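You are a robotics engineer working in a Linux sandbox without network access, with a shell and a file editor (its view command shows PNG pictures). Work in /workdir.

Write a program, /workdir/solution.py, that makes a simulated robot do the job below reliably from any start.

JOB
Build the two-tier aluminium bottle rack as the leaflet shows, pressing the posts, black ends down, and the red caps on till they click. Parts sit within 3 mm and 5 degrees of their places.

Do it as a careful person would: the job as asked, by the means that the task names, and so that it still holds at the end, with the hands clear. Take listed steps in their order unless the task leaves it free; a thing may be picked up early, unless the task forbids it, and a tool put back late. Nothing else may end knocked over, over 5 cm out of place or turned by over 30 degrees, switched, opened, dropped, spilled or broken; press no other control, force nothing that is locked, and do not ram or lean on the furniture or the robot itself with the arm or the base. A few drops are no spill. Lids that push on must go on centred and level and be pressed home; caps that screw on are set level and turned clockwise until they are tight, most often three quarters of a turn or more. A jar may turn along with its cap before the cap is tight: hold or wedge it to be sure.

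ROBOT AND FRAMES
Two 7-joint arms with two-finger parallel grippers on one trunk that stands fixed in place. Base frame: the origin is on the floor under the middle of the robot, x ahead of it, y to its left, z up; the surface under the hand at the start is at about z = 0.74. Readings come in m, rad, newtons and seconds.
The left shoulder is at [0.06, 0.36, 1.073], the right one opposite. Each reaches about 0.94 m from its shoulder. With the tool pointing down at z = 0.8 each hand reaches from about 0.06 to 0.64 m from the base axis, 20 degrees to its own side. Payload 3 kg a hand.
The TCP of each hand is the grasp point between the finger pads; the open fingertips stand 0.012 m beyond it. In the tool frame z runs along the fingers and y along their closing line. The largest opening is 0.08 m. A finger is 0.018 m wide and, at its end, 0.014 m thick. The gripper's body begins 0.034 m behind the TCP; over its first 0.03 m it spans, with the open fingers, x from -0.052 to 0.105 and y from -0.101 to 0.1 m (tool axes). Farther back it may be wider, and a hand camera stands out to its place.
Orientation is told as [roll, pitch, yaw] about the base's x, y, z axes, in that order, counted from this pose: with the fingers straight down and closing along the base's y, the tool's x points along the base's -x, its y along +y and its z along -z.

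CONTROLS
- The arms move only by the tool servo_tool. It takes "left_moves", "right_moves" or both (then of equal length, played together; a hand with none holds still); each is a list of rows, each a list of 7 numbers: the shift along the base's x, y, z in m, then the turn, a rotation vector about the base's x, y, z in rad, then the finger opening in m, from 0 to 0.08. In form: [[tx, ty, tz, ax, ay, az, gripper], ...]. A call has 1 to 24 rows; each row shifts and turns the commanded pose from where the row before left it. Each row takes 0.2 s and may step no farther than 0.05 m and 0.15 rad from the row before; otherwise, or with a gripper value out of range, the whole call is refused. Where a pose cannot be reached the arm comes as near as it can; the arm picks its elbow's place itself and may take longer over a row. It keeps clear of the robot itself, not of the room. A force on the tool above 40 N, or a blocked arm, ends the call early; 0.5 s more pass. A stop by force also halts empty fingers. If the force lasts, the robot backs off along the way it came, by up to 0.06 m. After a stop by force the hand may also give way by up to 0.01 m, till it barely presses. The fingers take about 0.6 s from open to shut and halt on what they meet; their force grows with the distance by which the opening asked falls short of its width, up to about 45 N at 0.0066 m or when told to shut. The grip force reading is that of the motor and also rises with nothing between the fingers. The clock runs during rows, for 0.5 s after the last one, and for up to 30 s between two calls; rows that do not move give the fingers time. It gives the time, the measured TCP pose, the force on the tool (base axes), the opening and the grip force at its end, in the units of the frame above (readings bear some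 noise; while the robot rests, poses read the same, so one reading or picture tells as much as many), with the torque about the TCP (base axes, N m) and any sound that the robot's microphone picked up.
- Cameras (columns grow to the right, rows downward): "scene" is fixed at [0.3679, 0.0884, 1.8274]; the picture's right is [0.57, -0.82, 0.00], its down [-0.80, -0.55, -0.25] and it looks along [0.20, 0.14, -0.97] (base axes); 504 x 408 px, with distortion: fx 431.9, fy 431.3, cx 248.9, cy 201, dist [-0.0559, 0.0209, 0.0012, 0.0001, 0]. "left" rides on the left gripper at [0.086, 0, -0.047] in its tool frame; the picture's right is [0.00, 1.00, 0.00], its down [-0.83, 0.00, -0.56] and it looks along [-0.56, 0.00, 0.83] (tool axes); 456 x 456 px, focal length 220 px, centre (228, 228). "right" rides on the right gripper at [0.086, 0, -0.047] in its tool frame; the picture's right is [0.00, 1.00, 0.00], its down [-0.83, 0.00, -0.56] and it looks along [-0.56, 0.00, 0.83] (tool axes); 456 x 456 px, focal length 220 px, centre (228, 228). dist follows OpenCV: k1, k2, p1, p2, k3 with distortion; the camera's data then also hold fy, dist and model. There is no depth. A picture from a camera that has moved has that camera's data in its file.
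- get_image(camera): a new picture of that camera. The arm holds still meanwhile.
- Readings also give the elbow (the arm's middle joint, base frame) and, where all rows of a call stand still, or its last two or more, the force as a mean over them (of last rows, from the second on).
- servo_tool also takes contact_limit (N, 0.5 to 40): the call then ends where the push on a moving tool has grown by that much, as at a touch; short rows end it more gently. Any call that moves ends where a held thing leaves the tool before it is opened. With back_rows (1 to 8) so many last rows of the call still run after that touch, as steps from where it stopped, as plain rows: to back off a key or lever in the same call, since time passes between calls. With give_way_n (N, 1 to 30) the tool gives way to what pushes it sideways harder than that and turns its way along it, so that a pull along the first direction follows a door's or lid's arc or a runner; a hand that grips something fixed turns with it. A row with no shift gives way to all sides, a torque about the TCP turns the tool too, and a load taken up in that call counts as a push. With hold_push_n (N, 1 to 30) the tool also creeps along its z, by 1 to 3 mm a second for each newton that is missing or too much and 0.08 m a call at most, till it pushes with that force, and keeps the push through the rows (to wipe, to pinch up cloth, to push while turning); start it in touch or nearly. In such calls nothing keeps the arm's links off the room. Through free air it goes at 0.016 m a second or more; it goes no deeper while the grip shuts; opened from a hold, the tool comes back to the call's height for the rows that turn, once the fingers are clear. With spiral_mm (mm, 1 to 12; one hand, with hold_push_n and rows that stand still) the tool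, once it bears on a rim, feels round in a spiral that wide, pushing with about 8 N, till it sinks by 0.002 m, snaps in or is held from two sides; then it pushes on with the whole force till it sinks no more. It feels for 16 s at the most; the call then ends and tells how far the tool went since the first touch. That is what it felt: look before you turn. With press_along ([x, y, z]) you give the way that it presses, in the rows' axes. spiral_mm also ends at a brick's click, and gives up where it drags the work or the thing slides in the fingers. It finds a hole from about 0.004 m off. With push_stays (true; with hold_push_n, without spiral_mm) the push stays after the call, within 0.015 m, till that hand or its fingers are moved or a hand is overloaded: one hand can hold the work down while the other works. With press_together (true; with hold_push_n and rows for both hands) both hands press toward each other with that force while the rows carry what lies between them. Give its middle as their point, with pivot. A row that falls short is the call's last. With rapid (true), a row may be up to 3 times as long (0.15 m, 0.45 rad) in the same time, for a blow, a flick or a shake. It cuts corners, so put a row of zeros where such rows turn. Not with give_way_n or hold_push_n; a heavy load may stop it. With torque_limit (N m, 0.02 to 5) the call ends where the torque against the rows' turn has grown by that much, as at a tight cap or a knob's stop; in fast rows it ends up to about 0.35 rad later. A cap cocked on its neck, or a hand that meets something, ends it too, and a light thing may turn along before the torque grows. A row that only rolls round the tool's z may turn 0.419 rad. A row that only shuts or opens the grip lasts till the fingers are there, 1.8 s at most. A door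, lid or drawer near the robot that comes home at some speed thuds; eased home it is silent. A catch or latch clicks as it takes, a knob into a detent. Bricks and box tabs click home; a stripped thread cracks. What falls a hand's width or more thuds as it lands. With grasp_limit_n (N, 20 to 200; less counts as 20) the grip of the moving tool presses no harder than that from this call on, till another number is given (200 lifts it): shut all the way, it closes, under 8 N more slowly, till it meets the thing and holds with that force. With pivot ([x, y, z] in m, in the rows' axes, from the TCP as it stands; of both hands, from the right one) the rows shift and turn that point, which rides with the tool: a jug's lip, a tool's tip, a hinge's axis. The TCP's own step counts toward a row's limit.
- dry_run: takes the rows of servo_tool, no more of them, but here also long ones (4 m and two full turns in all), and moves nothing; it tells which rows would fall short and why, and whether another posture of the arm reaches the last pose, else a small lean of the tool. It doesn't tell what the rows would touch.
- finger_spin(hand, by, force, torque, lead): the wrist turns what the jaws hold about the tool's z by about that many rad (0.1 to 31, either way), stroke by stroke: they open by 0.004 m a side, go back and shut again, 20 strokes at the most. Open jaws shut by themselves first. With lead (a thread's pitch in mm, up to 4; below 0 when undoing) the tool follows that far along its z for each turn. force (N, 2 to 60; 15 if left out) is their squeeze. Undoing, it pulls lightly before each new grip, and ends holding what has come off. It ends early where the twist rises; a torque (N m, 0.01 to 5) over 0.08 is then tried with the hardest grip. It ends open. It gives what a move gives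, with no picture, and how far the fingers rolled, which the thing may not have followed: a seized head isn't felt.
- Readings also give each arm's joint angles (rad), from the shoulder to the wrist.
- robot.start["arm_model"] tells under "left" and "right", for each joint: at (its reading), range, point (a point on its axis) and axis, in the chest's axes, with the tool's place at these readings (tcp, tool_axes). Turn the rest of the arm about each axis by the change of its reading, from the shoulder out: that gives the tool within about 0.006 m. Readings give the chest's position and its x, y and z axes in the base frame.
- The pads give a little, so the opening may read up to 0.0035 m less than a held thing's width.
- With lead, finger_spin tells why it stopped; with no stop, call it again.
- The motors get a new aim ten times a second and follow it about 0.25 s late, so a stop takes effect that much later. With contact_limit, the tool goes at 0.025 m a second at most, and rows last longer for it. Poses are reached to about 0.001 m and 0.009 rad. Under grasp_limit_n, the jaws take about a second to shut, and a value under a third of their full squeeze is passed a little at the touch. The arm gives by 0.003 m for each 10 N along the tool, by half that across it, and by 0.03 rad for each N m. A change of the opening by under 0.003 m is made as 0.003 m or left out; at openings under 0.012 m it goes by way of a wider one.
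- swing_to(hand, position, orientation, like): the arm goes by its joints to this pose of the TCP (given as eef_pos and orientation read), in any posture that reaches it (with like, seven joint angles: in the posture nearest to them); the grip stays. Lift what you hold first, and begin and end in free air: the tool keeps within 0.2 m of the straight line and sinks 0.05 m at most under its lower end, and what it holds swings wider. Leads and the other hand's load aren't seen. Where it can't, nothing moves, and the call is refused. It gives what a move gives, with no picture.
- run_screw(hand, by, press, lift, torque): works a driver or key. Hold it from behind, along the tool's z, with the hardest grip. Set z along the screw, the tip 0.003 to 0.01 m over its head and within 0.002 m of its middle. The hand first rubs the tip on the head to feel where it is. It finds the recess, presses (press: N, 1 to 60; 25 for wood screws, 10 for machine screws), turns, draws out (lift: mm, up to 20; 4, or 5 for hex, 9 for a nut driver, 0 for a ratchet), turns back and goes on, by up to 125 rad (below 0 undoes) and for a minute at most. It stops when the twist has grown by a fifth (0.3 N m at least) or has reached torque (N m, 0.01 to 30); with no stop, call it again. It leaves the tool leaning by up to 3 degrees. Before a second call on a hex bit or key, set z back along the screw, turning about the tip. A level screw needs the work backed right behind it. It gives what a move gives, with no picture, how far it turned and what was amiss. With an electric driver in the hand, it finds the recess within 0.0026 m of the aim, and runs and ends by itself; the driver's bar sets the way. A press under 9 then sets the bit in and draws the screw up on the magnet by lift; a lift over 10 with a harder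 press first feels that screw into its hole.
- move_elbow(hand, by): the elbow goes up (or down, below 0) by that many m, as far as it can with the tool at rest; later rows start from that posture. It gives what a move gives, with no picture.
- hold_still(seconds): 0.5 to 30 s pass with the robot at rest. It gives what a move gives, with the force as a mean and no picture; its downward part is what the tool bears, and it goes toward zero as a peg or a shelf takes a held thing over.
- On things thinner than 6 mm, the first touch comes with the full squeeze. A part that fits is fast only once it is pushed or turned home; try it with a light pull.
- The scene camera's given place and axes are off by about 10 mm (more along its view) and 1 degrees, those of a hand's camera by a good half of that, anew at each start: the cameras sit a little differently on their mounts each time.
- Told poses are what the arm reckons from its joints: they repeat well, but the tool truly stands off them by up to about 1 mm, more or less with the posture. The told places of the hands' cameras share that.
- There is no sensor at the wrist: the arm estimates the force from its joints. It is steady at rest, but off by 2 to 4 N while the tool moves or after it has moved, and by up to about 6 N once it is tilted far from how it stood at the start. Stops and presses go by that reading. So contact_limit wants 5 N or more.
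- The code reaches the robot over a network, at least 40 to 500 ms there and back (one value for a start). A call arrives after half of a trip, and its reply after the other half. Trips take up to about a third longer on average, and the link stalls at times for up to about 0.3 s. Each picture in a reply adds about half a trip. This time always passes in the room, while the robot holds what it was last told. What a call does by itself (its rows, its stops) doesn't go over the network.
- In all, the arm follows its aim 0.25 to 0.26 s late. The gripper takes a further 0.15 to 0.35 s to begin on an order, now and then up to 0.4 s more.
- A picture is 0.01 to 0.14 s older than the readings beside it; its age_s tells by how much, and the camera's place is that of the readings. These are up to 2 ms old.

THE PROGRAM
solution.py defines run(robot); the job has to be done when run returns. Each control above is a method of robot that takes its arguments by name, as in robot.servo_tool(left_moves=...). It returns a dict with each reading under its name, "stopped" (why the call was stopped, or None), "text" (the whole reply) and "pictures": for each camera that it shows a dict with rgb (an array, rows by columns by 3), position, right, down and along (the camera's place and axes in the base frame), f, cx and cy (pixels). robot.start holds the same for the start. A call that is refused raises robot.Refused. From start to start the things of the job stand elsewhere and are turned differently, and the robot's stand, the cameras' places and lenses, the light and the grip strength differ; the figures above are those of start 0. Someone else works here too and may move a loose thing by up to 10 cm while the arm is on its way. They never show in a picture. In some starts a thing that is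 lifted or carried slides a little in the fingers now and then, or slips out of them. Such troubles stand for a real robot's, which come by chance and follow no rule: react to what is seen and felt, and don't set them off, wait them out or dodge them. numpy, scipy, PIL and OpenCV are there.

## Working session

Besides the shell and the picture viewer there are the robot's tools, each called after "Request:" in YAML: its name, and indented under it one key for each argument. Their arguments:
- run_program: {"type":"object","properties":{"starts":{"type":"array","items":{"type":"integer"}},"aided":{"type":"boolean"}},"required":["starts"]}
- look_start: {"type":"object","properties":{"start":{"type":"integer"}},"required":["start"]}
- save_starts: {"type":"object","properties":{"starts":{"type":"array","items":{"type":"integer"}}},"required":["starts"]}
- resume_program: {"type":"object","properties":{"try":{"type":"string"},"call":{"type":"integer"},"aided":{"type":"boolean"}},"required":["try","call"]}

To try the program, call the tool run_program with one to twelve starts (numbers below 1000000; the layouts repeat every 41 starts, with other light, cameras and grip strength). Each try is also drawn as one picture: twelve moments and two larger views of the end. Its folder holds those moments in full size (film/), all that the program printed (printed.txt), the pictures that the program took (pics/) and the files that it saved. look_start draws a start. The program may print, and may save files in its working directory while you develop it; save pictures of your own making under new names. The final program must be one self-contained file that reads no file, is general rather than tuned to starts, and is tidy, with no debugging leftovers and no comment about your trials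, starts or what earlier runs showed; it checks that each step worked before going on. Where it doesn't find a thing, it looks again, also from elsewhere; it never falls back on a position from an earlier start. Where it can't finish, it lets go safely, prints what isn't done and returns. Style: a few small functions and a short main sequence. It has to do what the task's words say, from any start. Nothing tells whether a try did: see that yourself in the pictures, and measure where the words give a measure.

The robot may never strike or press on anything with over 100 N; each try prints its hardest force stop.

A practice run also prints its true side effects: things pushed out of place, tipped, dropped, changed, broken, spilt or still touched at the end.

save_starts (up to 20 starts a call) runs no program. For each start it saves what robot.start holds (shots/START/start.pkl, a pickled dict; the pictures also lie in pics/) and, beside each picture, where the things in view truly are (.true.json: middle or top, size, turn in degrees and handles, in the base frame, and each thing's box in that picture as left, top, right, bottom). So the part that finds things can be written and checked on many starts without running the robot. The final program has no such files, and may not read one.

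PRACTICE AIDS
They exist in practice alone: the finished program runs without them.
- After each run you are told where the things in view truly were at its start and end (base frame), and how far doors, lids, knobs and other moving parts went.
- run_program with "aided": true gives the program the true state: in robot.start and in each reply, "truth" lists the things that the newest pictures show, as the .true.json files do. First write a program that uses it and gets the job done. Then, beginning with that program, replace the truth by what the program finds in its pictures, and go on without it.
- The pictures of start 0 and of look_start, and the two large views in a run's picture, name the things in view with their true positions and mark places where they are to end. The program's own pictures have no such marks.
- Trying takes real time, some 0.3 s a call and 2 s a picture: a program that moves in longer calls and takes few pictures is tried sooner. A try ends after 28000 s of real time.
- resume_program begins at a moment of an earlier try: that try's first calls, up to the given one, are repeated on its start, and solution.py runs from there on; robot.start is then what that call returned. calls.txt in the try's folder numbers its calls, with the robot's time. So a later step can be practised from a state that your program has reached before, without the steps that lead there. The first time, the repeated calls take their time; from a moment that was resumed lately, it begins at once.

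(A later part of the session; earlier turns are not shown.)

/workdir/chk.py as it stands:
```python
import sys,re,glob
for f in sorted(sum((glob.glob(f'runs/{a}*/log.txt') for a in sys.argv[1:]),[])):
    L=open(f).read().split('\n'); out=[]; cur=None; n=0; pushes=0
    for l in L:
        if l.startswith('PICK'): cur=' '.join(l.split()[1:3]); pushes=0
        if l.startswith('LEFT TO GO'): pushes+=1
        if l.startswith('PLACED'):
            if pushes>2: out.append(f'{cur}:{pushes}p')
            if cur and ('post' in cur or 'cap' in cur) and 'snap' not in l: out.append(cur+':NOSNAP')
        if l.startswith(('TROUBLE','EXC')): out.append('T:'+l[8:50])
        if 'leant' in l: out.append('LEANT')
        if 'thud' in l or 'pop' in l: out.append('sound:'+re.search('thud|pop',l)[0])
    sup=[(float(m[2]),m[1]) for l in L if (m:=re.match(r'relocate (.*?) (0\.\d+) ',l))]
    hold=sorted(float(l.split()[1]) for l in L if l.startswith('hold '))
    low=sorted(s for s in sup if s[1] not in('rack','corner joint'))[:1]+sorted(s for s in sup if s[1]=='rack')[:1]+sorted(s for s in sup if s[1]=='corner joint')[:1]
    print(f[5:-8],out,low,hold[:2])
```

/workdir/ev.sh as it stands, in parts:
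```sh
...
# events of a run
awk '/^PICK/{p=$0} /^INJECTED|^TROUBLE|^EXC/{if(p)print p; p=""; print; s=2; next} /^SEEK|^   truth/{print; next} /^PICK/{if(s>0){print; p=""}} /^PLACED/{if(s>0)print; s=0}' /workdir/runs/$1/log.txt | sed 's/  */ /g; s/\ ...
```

Request:
run_program:
  starts: [100,101,102,103,104,105,106,107]

```text
start 100: the program ran to its end; ended at 845 s after 443 calls; force stops 0; side effects: none; picture: runs/028_start100/film.png
truly, at the start (base frame, m): rack base frame middle [0.568, 0.265, 0.765], turned 4.0 degrees; rack shelf middle [0.512, 0.602, 0.768], turned -84.0 degrees; rack shelf middle [0.733, 0.577, 0.773], turned -92.0 degrees; corner joint middle [0.632, 0.018, 0.775], turned -82.0 degrees; corner joint middle [0.641, -0.044, 0.775], turned -82.0 degrees; corner joint middle [0.649, -0.105, 0.775], turned -82.0 degrees; corner joint middle [0.658, -0.166, 0.775], turned -82.0 degrees; long rail middle [0.543, -0.065, 0.754], turned -82.0 degrees; short rail middle [0.581, 0.0, 0.754], turned -82.0 degrees; long rail middle [0.496, -0.072, 0.754], turned -82.0 degrees; short rail middle [0.598, -0.118, 0.754], turned -82.0 degrees; back guard rail middle [0.691, -0.067, 0.763], turned -82.0 degrees; long post middle [0.727, 0.052, 0.794], turned -82.0 degrees; long post middle [0.733, 0.007, 0.794], turned -82.0 degrees; long post middle [0.74, -0.037, 0.794], turned -82.0 degrees; long post middle [0.746, -0.082, 0.794], turned -82.0 degrees
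truly, at the end (base frame, m): rack base frame middle [0.373, 0.133, 0.765], turned 90.0 degrees; rack shelf middle [0.373, 0.132, 0.779], turned -90.0 degrees; rack shelf middle [0.373, 0.132, 0.903], turned -90.0 degrees; corner joint middle [0.416, 0.235, 0.879], turned -180.0 degrees; corner joint middle [0.416, 0.03, 0.879], turned 90.0 degrees; corner joint middle [0.33, 0.236, 0.879], turned -90.0 degrees; corner joint middle [0.33, 0.03, 0.879], turned 0.0 degrees; long rail middle [0.323, 0.133, 0.878], turned -90.0 degrees; short rail middle [0.373, 0.243, 0.878], turned 180.0 degrees; back guard rail middle [0.323, 0.133, 0.938], turned -90.0 degrees; long post middle [0.423, 0.243, 0.818], turned -90.0 degrees; long post middle [0.322, 0.023, 0.818], turned -90.0 degrees; long post middle [0.323, 0.243, 0.818], turned -90.0 degrees; short post middle [0.323, 0.023, 0.915], turned -90.0 degrees; red end cap middle [0.423, 0.242, 0.903], turned -89.0 degrees; short post middle [0.323, 0.243, 0.915], turned -90.0 degrees
The rack is built.

start 101: the program ran to its end; ended at 772 s after 436 calls; force stops 0; side effects: none; picture: runs/028_start101/film.png
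truly, at the start (base frame, m): rack base frame middle [0.614, 0.243, 0.765], turned -105.0 degrees; rack shelf middle [0.565, 0.594, 0.773], turned -76.0 degrees; rack shelf middle [0.736, 0.539, 0.773], turned -91.0 degrees; corner joint middle [0.656, 0.029, 0.775], turned -81.0 degrees; corner joint middle [0.666, -0.033, 0.775], turned -81.0 degrees; corner joint middle [0.675, -0.094, 0.775], turned -81.0 degrees; corner joint middle [0.685, -0.155, 0.775], turned -81.0 degrees; long rail middle [0.568, -0.056, 0.754], turned -81.0 degrees; short rail middle [0.605, 0.01, 0.754], turned -81.0 degrees; long rail middle [0.522, -0.064, 0.754], turned -81.0 degrees; short rail middle [0.624, -0.108, 0.754], turned -81.0 degrees; back guard rail middle [0.717, -0.055, 0.763], turned -81.0 degrees; long post middle [0.751, 0.064, 0.794], turned -81.0 degrees; long post middle [0.758, 0.02, 0.794], turned -81.0 degrees; long post middle [0.765, -0.025, 0.794], turned -81.0 degrees; long post middle [0.772, -0.069, 0.794], turned -81.0 degrees
truly, at the end (base frame, m): rack base frame middle [0.398, 0.144, 0.765], turned -90.0 degrees; rack shelf middle [0.399, 0.143, 0.779], turned -90.0 degrees; rack shelf middle [0.399, 0.144, 0.903], turned -90.0 degrees; corner joint middle [0.442, 0.041, 0.879], turned 91.0 degrees; corner joint middle [0.441, 0.247, 0.879], turned -179.0 degrees; corner joint middle [0.356, 0.04, 0.879], turned 1.0 degrees; corner joint middle [0.355, 0.247, 0.879], turned -90.0 degrees; long rail middle [0.348, 0.144, 0.878], turned -90.0 degrees; short rail middle [0.398, 0.254, 0.878], turned -180.0 degrees; back guard rail middle [0.449, 0.145, 0.938], turned -90.0 degrees; long post middle [0.447, 0.254, 0.818], turned -90.0 degrees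; long post middle [0.349, 0.033, 0.818], turned -90.0 degrees; long post middle [0.347, 0.253, 0.818], turned -90.0 degrees; short post middle [0.449, 0.034, 0.915], turned -89.0 degrees; red end cap middle [0.348, 0.254, 0.903], turned -90.0 degrees; short post middle [0.448, 0.254, 0.915], turned -89.0 degrees
The rack is built.

start 102: the program ran to its end; ended at 936 s after 446 calls; force stops 0; side effects: none; picture: runs/028_start102/film.png
truly, at the start (base frame, m): rack base frame middle [0.699, 0.139, 0.765], turned 18.0 degrees; rack shelf middle [0.548, 0.444, 0.769], turned -23.0 degrees; rack shelf middle [0.796, 0.413, 0.773], turned 85.0 degrees; corner joint middle [0.715, -0.024, 0.775], turned -89.0 degrees; corner joint middle [0.717, -0.086, 0.775], turned -89.0 degrees; corner joint middle [0.718, -0.147, 0.775], turned -89.0 degrees; corner joint middle [0.719, -0.209, 0.775], turned -89.0 degrees; long rail middle [0.617, -0.095, 0.754], turned -89.0 degrees; short rail middle [0.663, -0.034, 0.754], turned -89.0 degrees; long rail middle [0.57, -0.096, 0.754], turned -89.0 degrees; short rail middle [0.665, -0.154, 0.754], turned -89.0 degrees; back guard rail middle [0.764, -0.115, 0.763], turned -89.0 degrees; long post middle [0.814, -0.001, 0.794], turned -89.0 degrees; long post middle [0.815, -0.046, 0.794], turned -89.0 degrees; long post middle [0.816, -0.091, 0.794], turned -89.0 degrees; long post middle [0.816, -0.136, 0.794], turned -89.0 degrees
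truly, at the end (base frame, m): rack base frame middle [0.445, 0.084, 0.765], turned 90.0 degrees; rack shelf middle [0.445, 0.083, 0.779], turned -90.0 degrees; rack shelf middle [0.446, 0.083, 0.903], turned 90.0 degrees; corner joint middle [0.488, -0.02, 0.879], turned 90.0 degrees; corner joint middle [0.489, 0.186, 0.879], turned 180.0 degrees; corner joint middle [0.402, -0.02, 0.879], turned 0.0 degrees; corner joint middle [0.402, 0.187, 0.879], turned -90.0 degrees; long rail middle [0.395, 0.083, 0.878], turned -90.0 degrees; short rail middle [0.446, 0.193, 0.878], turned 179.0 degrees; back guard rail middle [0.396, 0.083, 0.938], turned -90.0 degrees; long post middle [0.495, 0.193, 0.818], turned -90.0 degrees; long post middle [0.395, -0.026, 0.818], turned -90.0 degrees; long post middle [0.395, 0.194, 0.818], turned -90.0 degrees; short post middle [0.395, -0.027, 0.915], turned -90.0 degrees; red end cap middle [0.496, 0.193, 0.903], turned -90.0 degrees; short post middle [0.395, 0.194, 0.915], turned -90.0 degrees
The rack is built.

start 103: the program ran to its end; ended at 936 s after 448 calls; force stops 0; side effects: none; picture: runs/028_start103/film.png
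truly, at the start (base frame, m): rack base frame middle [0.632, 0.194, 0.765], turned 15.0 degrees; rack shelf middle [0.519, 0.461, 0.771], turned -50.0 degrees; rack shelf middle [0.729, 0.445, 0.773], turned -90.0 degrees; corner joint middle [0.662, -0.08, 0.775], turned -92.0 degrees; corner joint middle [0.66, -0.142, 0.775], turned -92.0 degrees; corner joint middle [0.658, -0.204, 0.775], turned -92.0 degrees; corner joint middle [0.656, -0.266, 0.775], turned -92.0 degrees; long rail middle [0.56, -0.146, 0.754], turned -92.0 degrees; short rail middle [0.609, -0.088, 0.754], turned -92.0 degrees; long rail middle [0.513, -0.144, 0.754], turned -92.0 degrees; short rail middle [0.605, -0.208, 0.754], turned -92.0 degrees; back guard rail middle [0.706, -0.174, 0.763], turned -92.0 degrees; long post middle [0.762, -0.063, 0.794], turned -92.0 degrees; long post middle [0.76, -0.108, 0.794], turned -92.0 degrees; long post middle [0.759, -0.153, 0.794], turned -92.0 degrees; long post middle [0.757, -0.198, 0.794], turned -92.0 degrees
truly, at the end (base frame, m): rack shelf middle [0.384, 0.028, 0.779], turned -89.0 degrees; rack shelf middle [0.384, 0.027, 0.903], turned -89.0 degrees; corner joint middle [0.34, 0.13, 0.879], turned -90.0 degrees; corner joint middle [0.342, -0.076, 0.879], turned 1.0 degrees; corner joint middle [0.426, 0.131, 0.879], turned -179.0 degrees; corner joint middle [0.428, -0.075, 0.879], turned 91.0 degrees; long rail middle [0.334, 0.027, 0.878], turned -89.0 degrees; short rail middle [0.385, -0.083, 0.878], turned -180.0 degrees; back guard rail middle [0.335, 0.027, 0.938], turned -89.0 degrees; long post middle [0.333, 0.137, 0.818], turned -89.0 degrees; long post middle [0.335, -0.083, 0.818], turned -90.0 degrees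; long post middle [0.435, -0.082, 0.818], turned -89.0 degrees; short post middle [0.333, 0.137, 0.915], turned -89.0 degrees; red end cap middle [0.433, 0.138, 0.903], turned -89.0 degrees; short post middle [0.335, -0.083, 0.915], turned -89.0 degrees; red end cap middle [0.435, -0.082, 0.903], turned -89.0 degrees
The rack is built.

start 104: the program ran to its end; ended at 949 s after 448 calls; force stops 0; side effects: none; picture: runs/028_start104/film.png
truly, at the start (base frame, m): rack base frame middle [0.596, 0.315, 0.765], turned 178.0 degrees; rack shelf middle [0.55, 0.656, 0.773], turned 112.0 degrees; rack shelf middle [0.737, 0.627, 0.773], turned -92.0 degrees; corner joint middle [0.67, 0.079, 0.775], turned -92.0 degrees; corner joint middle [0.667, 0.017, 0.775], turned -92.0 degrees; corner joint middle [0.665, -0.045, 0.775], turned -92.0 degrees; corner joint middle [0.663, -0.107, 0.775], turned -92.0 degrees; long rail middle [0.567, 0.012, 0.754], turned -92.0 degrees; short rail middle [0.616, 0.07, 0.754], turned -92.0 degrees; long rail middle [0.52, 0.014, 0.754], turned -92.0 degrees; short rail middle [0.612, -0.049, 0.754], turned -92.0 degrees; back guard rail middle [0.713, -0.015, 0.763], turned -92.0 degrees; long post middle [0.769, 0.095, 0.794], turned -92.0 degrees; long post middle [0.768, 0.051, 0.794], turned -92.0 degrees; long post middle [0.766, 0.006, 0.794], turned -92.0 degrees; long post middle [0.764, -0.039, 0.794], turned -92.0 degrees
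truly, at the end (base frame, m): rack base frame middle [0.388, 0.184, 0.765], turned 90.0 degrees; rack shelf middle [0.389, 0.184, 0.779], turned 90.0 degrees; rack shelf middle [0.388, 0.185, 0.903], turned -90.0 degrees; corner joint middle [0.344, 0.288, 0.879], turned -90.0 degrees; corner joint middle [0.345, 0.082, 0.879], turned 1.0 degrees; corner joint middle [0.43, 0.288, 0.879], turned 180.0 degrees; corner joint middle [0.431, 0.082, 0.879], turned 89.0 degrees; long rail middle [0.338, 0.185, 0.878], turned -90.0 degrees; back guard rail middle [0.338, 0.185, 0.938], turned -90.0 degrees; long post middle [0.338, 0.074, 0.818], turned -90.0 degrees; long post middle [0.338, 0.294, 0.818], turned -90.0 degrees; short post middle [0.337, 0.295, 0.915], turned -90.0 degrees; red end cap middle [0.437, 0.295, 0.903], turned -90.0 degrees; short post middle [0.338, 0.075, 0.915], turned -89.0 degrees; red end cap middle [0.438, 0.075, 0.903], turned -90.0 degrees; yellow t-shirt middle [0.593, -0.32, 0.772], its own corners (two of the hem, then the upper outer ends) [[0.514, -0.325, 0.741], [0.586, -0.317, 0.741], [0.643, -0.419, 0.741], [0.538, -0.244, 0.741]], the middle of its top edge [0.677, -0.343, 0.745], 20% lying open
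The rack is built.

start 105: the program ran to its end; ended at 795 s after 441 calls; force stops 0; side effects: none; picture: runs/028_start105/film.png
truly, at the start (base frame, m): rack base frame middle [0.554, 0.187, 0.765], turned 82.0 degrees; rack shelf middle [0.503, 0.563, 0.767], turned -98.0 degrees; rack shelf middle [0.729, 0.551, 0.773], turned 99.0 degrees; corner joint middle [0.664, -0.025, 0.775], turned -83.0 degrees; corner joint middle [0.671, -0.086, 0.775], turned -83.0 degrees; corner joint middle [0.679, -0.148, 0.775], turned -83.0 degrees; corner joint middle [0.687, -0.209, 0.775], turned -83.0 degrees; long rail middle [0.573, -0.107, 0.754], turned -83.0 degrees; short rail middle [0.612, -0.041, 0.754], turned -83.0 degrees; long rail middle [0.527, -0.112, 0.754], turned -83.0 degrees; short rail middle [0.627, -0.16, 0.754], turned -83.0 degrees; back guard rail middle [0.722, -0.11, 0.763], turned -83.0 degrees; long post middle [0.759, 0.008, 0.794], turned -83.0 degrees; long post middle [0.765, -0.037, 0.794], turned -83.0 degrees; long post middle [0.771, -0.081, 0.794], turned -83.0 degrees; long post middle [0.776, -0.126, 0.794], turned -83.0 degrees
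truly, at the end (base frame, m): rack base frame middle [0.403, 0.09, 0.765], turned 90.0 degrees; rack shelf middle [0.404, 0.09, 0.779], turned -90.0 degrees; rack shelf middle [0.404, 0.091, 0.903], turned 90.0 degrees; corner joint middle [0.447, 0.193, 0.879], turned 180.0 degrees; corner joint middle [0.446, -0.013, 0.879], turned 90.0 degrees; corner joint middle [0.361, 0.194, 0.879], turned -90.0 degrees; corner joint middle [0.36, -0.012, 0.879], turned 0.0 degrees; long rail middle [0.354, 0.09, 0.878], turned -90.0 degrees; short rail middle [0.404, 0.201, 0.878], turned 180.0 degrees; back guard rail middle [0.354, 0.091, 0.938], turned -90.0 degrees; long post middle [0.454, 0.2, 0.818], turned -91.0 degrees; long post middle [0.354, 0.201, 0.818], turned -90.0 degrees; long post middle [0.352, -0.019, 0.818], turned -90.0 degrees; short post middle [0.354, 0.201, 0.915], turned -91.0 degrees; red end cap middle [0.453, -0.02, 0.903], turned -90.0 degrees; short post middle [0.353, -0.019, 0.915], turned -90.0 degrees
The rack is built.

start 106: the program ran to its end; ended at 917 s after 439 calls; force stops 0; side effects: none; picture: runs/028_start106/film.png
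truly, at the start (base frame, m): rack base frame middle [0.676, 0.233, 0.765], turned -172.0 degrees; rack shelf middle [0.484, 0.547, 0.767], turned -70.0 degrees; rack shelf middle [0.806, 0.542, 0.767], turned 177.0 degrees; corner joint middle [0.657, 0.029, 0.775], turned -90.0 degrees; corner joint middle [0.656, -0.033, 0.775], turned -90.0 degrees; corner joint middle [0.656, -0.095, 0.775], turned -90.0 degrees; corner joint middle [0.656, -0.157, 0.775], turned -90.0 degrees; long rail middle [0.556, -0.04, 0.754], turned -90.0 degrees; short rail middle [0.604, 0.02, 0.754], turned -90.0 degrees; long rail middle [0.509, -0.04, 0.754], turned -90.0 degrees; short rail middle [0.603, -0.1, 0.754], turned -90.0 degrees; back guard rail middle [0.703, -0.063, 0.763], turned -90.0 degrees; long post middle [0.756, 0.049, 0.794], turned -90.0 degrees; long post middle [0.756, 0.004, 0.794], turned -90.0 degrees; long post middle [0.755, -0.041, 0.794], turned -90.0 degrees; long post middle [0.755, -0.086, 0.794], turned -90.0 degrees
truly, at the end (base frame, m): rack base frame middle [0.384, 0.137, 0.765], turned -90.0 degrees; rack shelf middle [0.385, 0.137, 0.779], turned -91.0 degrees; rack shelf middle [0.384, 0.137, 0.903], turned -90.0 degrees; corner joint middle [0.34, 0.035, 0.879], turned 0.0 degrees; corner joint middle [0.342, 0.241, 0.879], turned -90.0 degrees; corner joint middle [0.426, 0.034, 0.879], turned 89.0 degrees; corner joint middle [0.428, 0.24, 0.879], turned 180.0 degrees; long rail middle [0.334, 0.138, 0.878], turned -90.0 degrees; short rail middle [0.383, 0.028, 0.878], turned 179.0 degrees; back guard rail middle [0.434, 0.137, 0.938], turned -90.0 degrees; long post middle [0.333, 0.028, 0.818], turned -90.0 degrees; long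 post middle [0.335, 0.247, 0.818], turned -90.0 degrees; long post middle [0.433, 0.027, 0.818], turned -91.0 degrees; short post middle [0.433, 0.027, 0.915], turned -90.0 degrees; red end cap middle [0.333, 0.028, 0.903], turned -90.0 degrees; short post middle [0.435, 0.247, 0.915], turned -91.0 degrees
The rack is built.

start 107: the program ran to its end; ended at 929 s after 449 calls; force stops 0; side effects: none; picture: runs/028_start107/film.png
truly, at the start (base frame, m): rack base frame middle [0.7, 0.201, 0.765], turned 166.0 degrees; rack shelf middle [0.627, 0.539, 0.773], turned 89.0 degrees; rack shelf middle [0.779, 0.557, 0.773], turned 85.0 degrees; corner joint middle [0.712, 0.02, 0.775], turned -85.0 degrees; corner joint middle [0.717, -0.042, 0.775], turned -85.0 degrees; corner joint middle [0.722, -0.103, 0.775], turned -85.0 degrees; corner joint middle [0.727, -0.165, 0.775], turned -85.0 degrees; long rail middle [0.618, -0.058, 0.754], turned -85.0 degrees; short rail middle [0.66, 0.006, 0.754], turned -85.0 degrees; long rail middle [0.571, -0.062, 0.754], turned -85.0 degrees; short rail middle [0.669, -0.114, 0.754], turned -85.0 degrees; back guard rail middle [0.766, -0.068, 0.763], turned -85.0 degrees; long post middle [0.809, 0.049, 0.794], turned -85.0 degrees; long post middle [0.812, 0.004, 0.794], turned -85.0 degrees; long post middle [0.816, -0.041, 0.794], turned -85.0 degrees; long post middle [0.82, -0.086, 0.794], turned -85.0 degrees
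truly, at the end (base frame, m): rack base frame middle [0.448, 0.132, 0.765], turned 90.0 degrees; rack shelf middle [0.449, 0.132, 0.779], turned 90.0 degrees; rack shelf middle [0.448, 0.133, 0.903], turned 90.0 degrees; corner joint middle [0.491, 0.235, 0.879], turned -180.0 degrees; corner joint middle [0.491, 0.029, 0.879], turned 90.0 degrees; corner joint middle [0.405, 0.235, 0.879], turned -90.0 degrees; corner joint middle [0.405, 0.029, 0.879], turned -1.0 degrees; long rail middle [0.398, 0.133, 0.878], turned -90.0 degrees; short rail middle [0.448, 0.242, 0.878], turned 180.0 degrees; back guard rail middle [0.398, 0.133, 0.938], turned -90.0 degrees; long post middle [0.498, 0.242, 0.818], turned -90.0 degrees; long post middle [0.398, 0.242, 0.818], turned -90.0 degrees; long post middle [0.398, 0.022, 0.818], turned -90.0 degrees; short post middle [0.398, 0.242, 0.915], turned -90.0 degrees; red end cap middle [0.498, 0.022, 0.903], turned -90.0 degrees; short post middle [0.398, 0.022, 0.915], turned -90.0 degrees
The rack is built.
```

```bash
cd /workdir && python3 chk.py 028 | cut -c1-220; cat runs/028_start100/printed.txt | head; grep -i 'click\|snap\|went' runs/028_start100/calls.txt | head -3
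```

```text
028_start100 ['long post:3p', 'long post:3p', 'red cap:3p', 'red cap:3p', 'short post:3p'] [(0.65, 'red cap'), (0.49, 'rack'), (0.44, 'corner joint')] [0.4, 0.45]
028_start101 ['long post:3p', 'long post:3p', 'red cap:3p', 'short post:3p', 'short post:3p'] [(0.67, 'red cap'), (0.62, 'rack'), (0.56, 'corner joint')] [0.0, 0.0]
028_start102 ['long post:3p', 'long post:3p', 'long post:3p', 'red cap:3p', 'short post:5p', 'short post:3p'] [(0.71, 'short rail'), (0.66, 'rack'), (0.61, 'corner joint')] [0.54, 0.57]
028_start103 ['red cap:5p', 'short post:3p'] [(0.78, 'base frame'), (0.66, 'rack'), (0.68, 'corner joint')] [0.59, 0.68]
028_start104 ['long post:3p', 'long post:3p', 'red cap:4p', 'short post:3p', 'short post:3p'] [(0.71, 'long rail'), (0.59, 'rack'), (0.54, 'corner joint')] [0.46, 0.56]
028_start105 ['long post:3p', 'long post:3p', 'red cap:3p'] [(0.63, 'base frame'), (0.48, 'rack'), (0.45, 'corner joint')] [0.4, 0.43]
028_start106 ['long post:3p', 'long post:3p', 'long post:3p', 'red cap:3p', 'red cap:3p'] [(0.7, 'base frame'), (0.53, 'rack'), (0.71, 'corner joint')] [0.56, 0.57]
028_start107 ['long post:3p', 'long post:4p', 'red cap:3p', 'red cap:6p', 'short post:3p', 'short post:3p'] [(0.69, 'red cap'), (0.58, 'rack'), (0.52, 'corner joint')] [0.44, 0.49]
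The rack is built.
```

View /workdir/runs/028_start106/film.png

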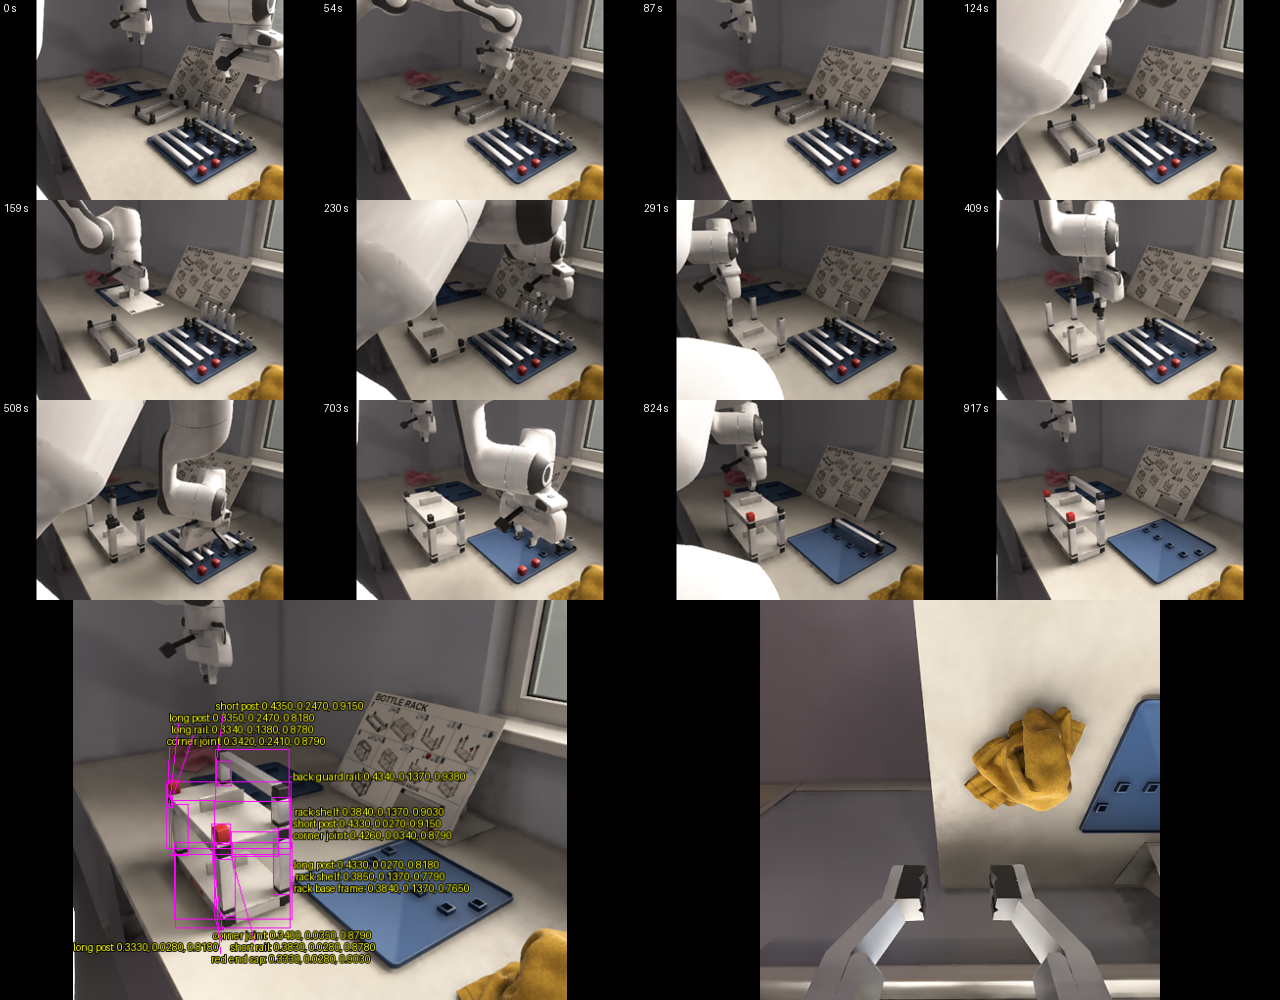

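```bash
cd /workdir && grep -v '^  look\|^   tier' runs/028_start101/log.txt | grep -B4 -A3 '^hold 0.0 ' | sed 's/  */ /g' | cut -c1-150 | head -30; for s in 102 103 107; do echo == $s; awk '/^PICK/{p=$0; n=0; buf=""} /^LEFT TO GO|^hold|^relocate/{buf=buf"\n"$0} /^LEFT TO GO/{n++} /^PLACED/{if(n>4) print p buf "\n" $0}' runs/028_start$s/log.txt | sed 's/  */ /g' | cut -c1-130; done
```

```text
 move right [559.3 224.9 793.8] yaw 75.0 tilt 0.1 err [ 0.1 -0.5 0.5 3.9 -1. 2.2] gap 0.0335 #39 t=84.4 F=[-1.1, -1.3, 0.1] 
 move right [559. 225.3 763.1] yaw 75.0 tilt 0.1 err [-0.2 -0.1 -0.2 3.9 -1. 2.2] gap 0.0335 {'contact_limit': 8} #40 t=86.4 F=[-1.9, -1.7, 0.2] 
 move right [559.1 225.1 763.3] yaw 75.0 tilt 0.3 err [-0.1 -0.3 0. -2.2 -4.6 1.7] gap 0.02 #41 t=87.8 F=[-0.8, -1.2, 0.5] 
 move right [558.9 225.2 787.6] yaw 75.0 tilt 0.4 err [-0.3 -0.1 -0.7 -5.2 2.7 1.2] gap 0.0198 #42 t=89.2 F=[-0.6, -2.2, -4.9] 
hold 0.0 [0. 0. 0. 0. 0. 0.]
 move right [559.5 225.1 798.5] yaw 75.0 tilt 0.4 err [ 0.4 -0.2 -0.7 -3.9 2. 0.9] gap 0.0198 #44 t=90.1 F=[-1.3, -0.2, -3.9] 
 move right [347.4 111.8 798.7] yaw 89.9 tilt 0.4 err [ 0.1 -0.9 0.3 -1. -2. -4. ] gap 0.0198 #45 t=92.7 F=[1.4, -1.6, -1.9] 
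hold 0.0 [0. 0. 0. 0. 0. 0.]
 move right [347.2 112.1 792. ] yaw 89.9 tilt 0.4 err [-0.1 -0.6 -0.5 -1. -2. -4. ] gap 0.0198 #47 t=93.7 F=[0.6, 0.4, -0.7] 
 move right [347.1 111.8 767.2] yaw 89.9 tilt 0.5 err [-0.2 -0.9 11.7 3. -4. -4. ] gap 0.0198 {'contact_limit': 6} #48 t=97.4 F=[0.2, -1.2, -2.3] TOUC
LEFT TO GO [-0.2 -0.9 4.7 3. -4. -4. ]
== 102
PICK short post right [ 0. 0. 37.5] yaw 90.0 tilt 0.0 [0. 0. 0.] 0.034 leans 0.0 0.0 goal [397.1 -28.1 895.2] yaw -90.0 tilt 0.2
relocate short post 0.85 [ 818.2 -182.1 744.8] yaw -88.9 tilt 0.1 [-0.6 -0.4 -0.2 -0. -0.5 -0.4]
hold 0.84 [-0. 0.8 -0. 1.9 -4.5 -0.3]
hold 0.85 [-0.3 -0.2 -0.1 -1.2 0.3 0.8]
relocate rack 0.75 [445.7 82.4 741.5] yaw 89.9 tilt 0.3 [-1.2 1.1 -1.2 1. 2.7 -1.2]
hold 0.84 [-0.1 -0.2 0.1 1.2 -0.5 -0.6]
relocate rack 0.76 [446.3 83.2 739.9] yaw 90.0 tilt 0.4 [ 0.6 0.7 -1.7 2.7 2.8 1.7]
LEFT TO GO [ 0.3 0.6 16.6 0.7 0.2 4.4]
LEFT TO GO [ 0.4 0.6 16.4 0.7 0.2 4.4]
hold 0.86 [ 0.6 -0. 0.1 2.8 0.2 -0.6]
relocate rack 0.76 [446.2 83.3 740. ] yaw 90.0 tilt 0.4 [-0.1 0.2 0.1 0.4 0.8 0.2]
LEFT TO GO [-0.1 -0.3 16.2 -1.3 -0.5 -4.4]
LEFT TO GO [-0.3 -0. 1.8 -1.3 -0.5 -4.4]
LEFT TO GO [-0.5 -0.1 0.6 0.7 -2.5 4.6]
relocate rack 0.75 [445.7 83.1 740.7] yaw 90.0 tilt 0.4 [-0.5 -0.2 0.7 -0.2 -1.3 -0.4]
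relocate short post 0.9 [396.9 -27. 892.7] yaw -89.7 tilt 0.7 [ 0.2 0. -0.3 -7.3 -15.7 5.1]
PLACED short post [ 0.2 0. -0.3 -7.3 -15.7 5.1] 'snap'
== 103
PICK red cap right [ 0. 0. 23.] yaw 90.0 tilt 0.0 [0. 0. 0.] 0.034 leans 0.0 0.0 goal [431.5 138. 893.9] yaw -89.2 tilt 0.0
relocate red cap 0.88 [ 583.8 -279. 744.7] yaw -92.4 tilt 0.1 [-0.2 -0. -0.1 0.1 -0.5 -3.8]
hold 0.88 [-0.1 0. 0. -0. 5.6 1.1]
hold 0.84 [ 0.1 0.3 0. -0.9 -8.9 1.7]
relocate rack 0.73 [383.2 26.8 741.5] yaw 90.6 tilt 0.0 [ 0.3 -0.4 -0.4 -0. -1. -3.6]
hold 0.83 [ 0.8 -0. 0.3 -0.9 -1.7 2.1]
relocate rack 0.74 [383.2 26.8 741.9] yaw 90.5 tilt 0.1 [-0. -0. 0.4 -0.4 0. -1.2]
LEFT TO GO [ 0.3 0.6 14.3 -4.9 -1. -5.4]
LEFT TO GO [ 0.5 0.7 14.4 -1.9 1. 1.6]
hold 0.84 [-0.2 0. -0.1 -0.7 -0.6 1.5]
relocate rack 0.71 [383.2 26.8 742. ] yaw 90.6 tilt 0.1 [ 0. 0. 0.1 0. -0.1 0.5]
LEFT TO GO [-0.1 0.1 0.2 5.6 -2.1 0.3]
LEFT TO GO [ 0.2 0.3 0.2 -0.4 -2.2 -1.8]
LEFT TO GO [ 0.3 0.1 -0.9 -1.5 -1.2 -1.8]
relocate rack 0.7 [383.2 26.6 742.1] yaw 90.5 tilt 0.1 [-0. -0.2 0.1 -0.3 0.1 -1.2]
relocate red cap 0.89 [431.5 136.9 893.6] yaw -89.2 tilt 0.7 [ -0.6 -0.4 -0.5 -3.4 -10.9 5.4]
PLACED red cap [ -0.6 -0.4 -0.5 -3.4 -10.9 5.4] 'snap'
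== 107
PICK red cap right [ 0. 0. 23.] yaw 90.0 tilt 0.0 [0. 0. 0.] 0.034 leans 0.0 0.0 goal [496.6 22.4 892.5] yaw -90.6 tilt 0.1
relocate red cap 0.69 [ 659.5 -185.3 742.9] yaw -85.3 tilt 0.1 [ 1. -0. -0.1 -0.1 -0.1 4.3]
hold 0.82 [-0.4 0.1 -0.3 -0.4 3.5 -0.7]
hold 0.73 [ 0.4 0.1 0.1 0.1 7.2 -1.4]
relocate rack 0.7 [449.2 132.9 739.5] yaw 89.6 tilt 0.1 [ 1.7 0. -1. -0.2 0.5 2.9]
hold 0.72 [ 0.6 -0.5 0.1 -0.8 7. -0.4]
relocate rack 0.67 [449.3 132.6 739.4] yaw 89.6 tilt 0.1 [ 0.2 -0.3 -0.1 -0.1 0.2 -0.4]
LEFT TO GO [-0.3 0.1 15.4 -3.4 2.5 -0.3]
LEFT TO GO [ 0.1 0.1 15.4 -3.4 2.5 -0.3]
hold 0.72 [ 0.3 0.2 0.1 -0.2 5.9 -1.1]
relocate rack 0.69 [449. 132.8 739.4] yaw 89.6 tilt 0.1 [-0.3 0.2 0. -0.4 0. 1.3]
LEFT TO GO [ 0. -0.1 15.4 1.1 -1. -0.9]
LEFT TO GO [ 0.1 -0.1 15.3 1.1 -1. -0.9]
hold 0.73 [ 0.1 0.3 -0. -1.3 5.3 0.6]
relocate rack 0.7 [449.4 132.9 739.6] yaw 89.6 tilt 0.1 [ 0.3 0.1 0.2 0.4 0. -0.9]
LEFT TO GO [ 0.4 -0.2 15.3 1.5 2.2 -0.4]
LEFT TO GO [ 0.2 -0.4 -0.3 1.5 6.2 -0.4]
relocate rack 0.63 [449.3 133. 739.2] yaw 89.6 tilt 0.1 [-0.1 0.1 -0.4 0.4 -0.3 -0. ]
relocate red cap 0.76 [499.7 22.7 891.1] yaw -90.0 tilt 3.1 [ 1. -0. -0.1 -4.3 -54.8 6.3]
PLACED red cap [ 1. -0. -0.1 -4.3 -54.8 6.3] 'snap'
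```

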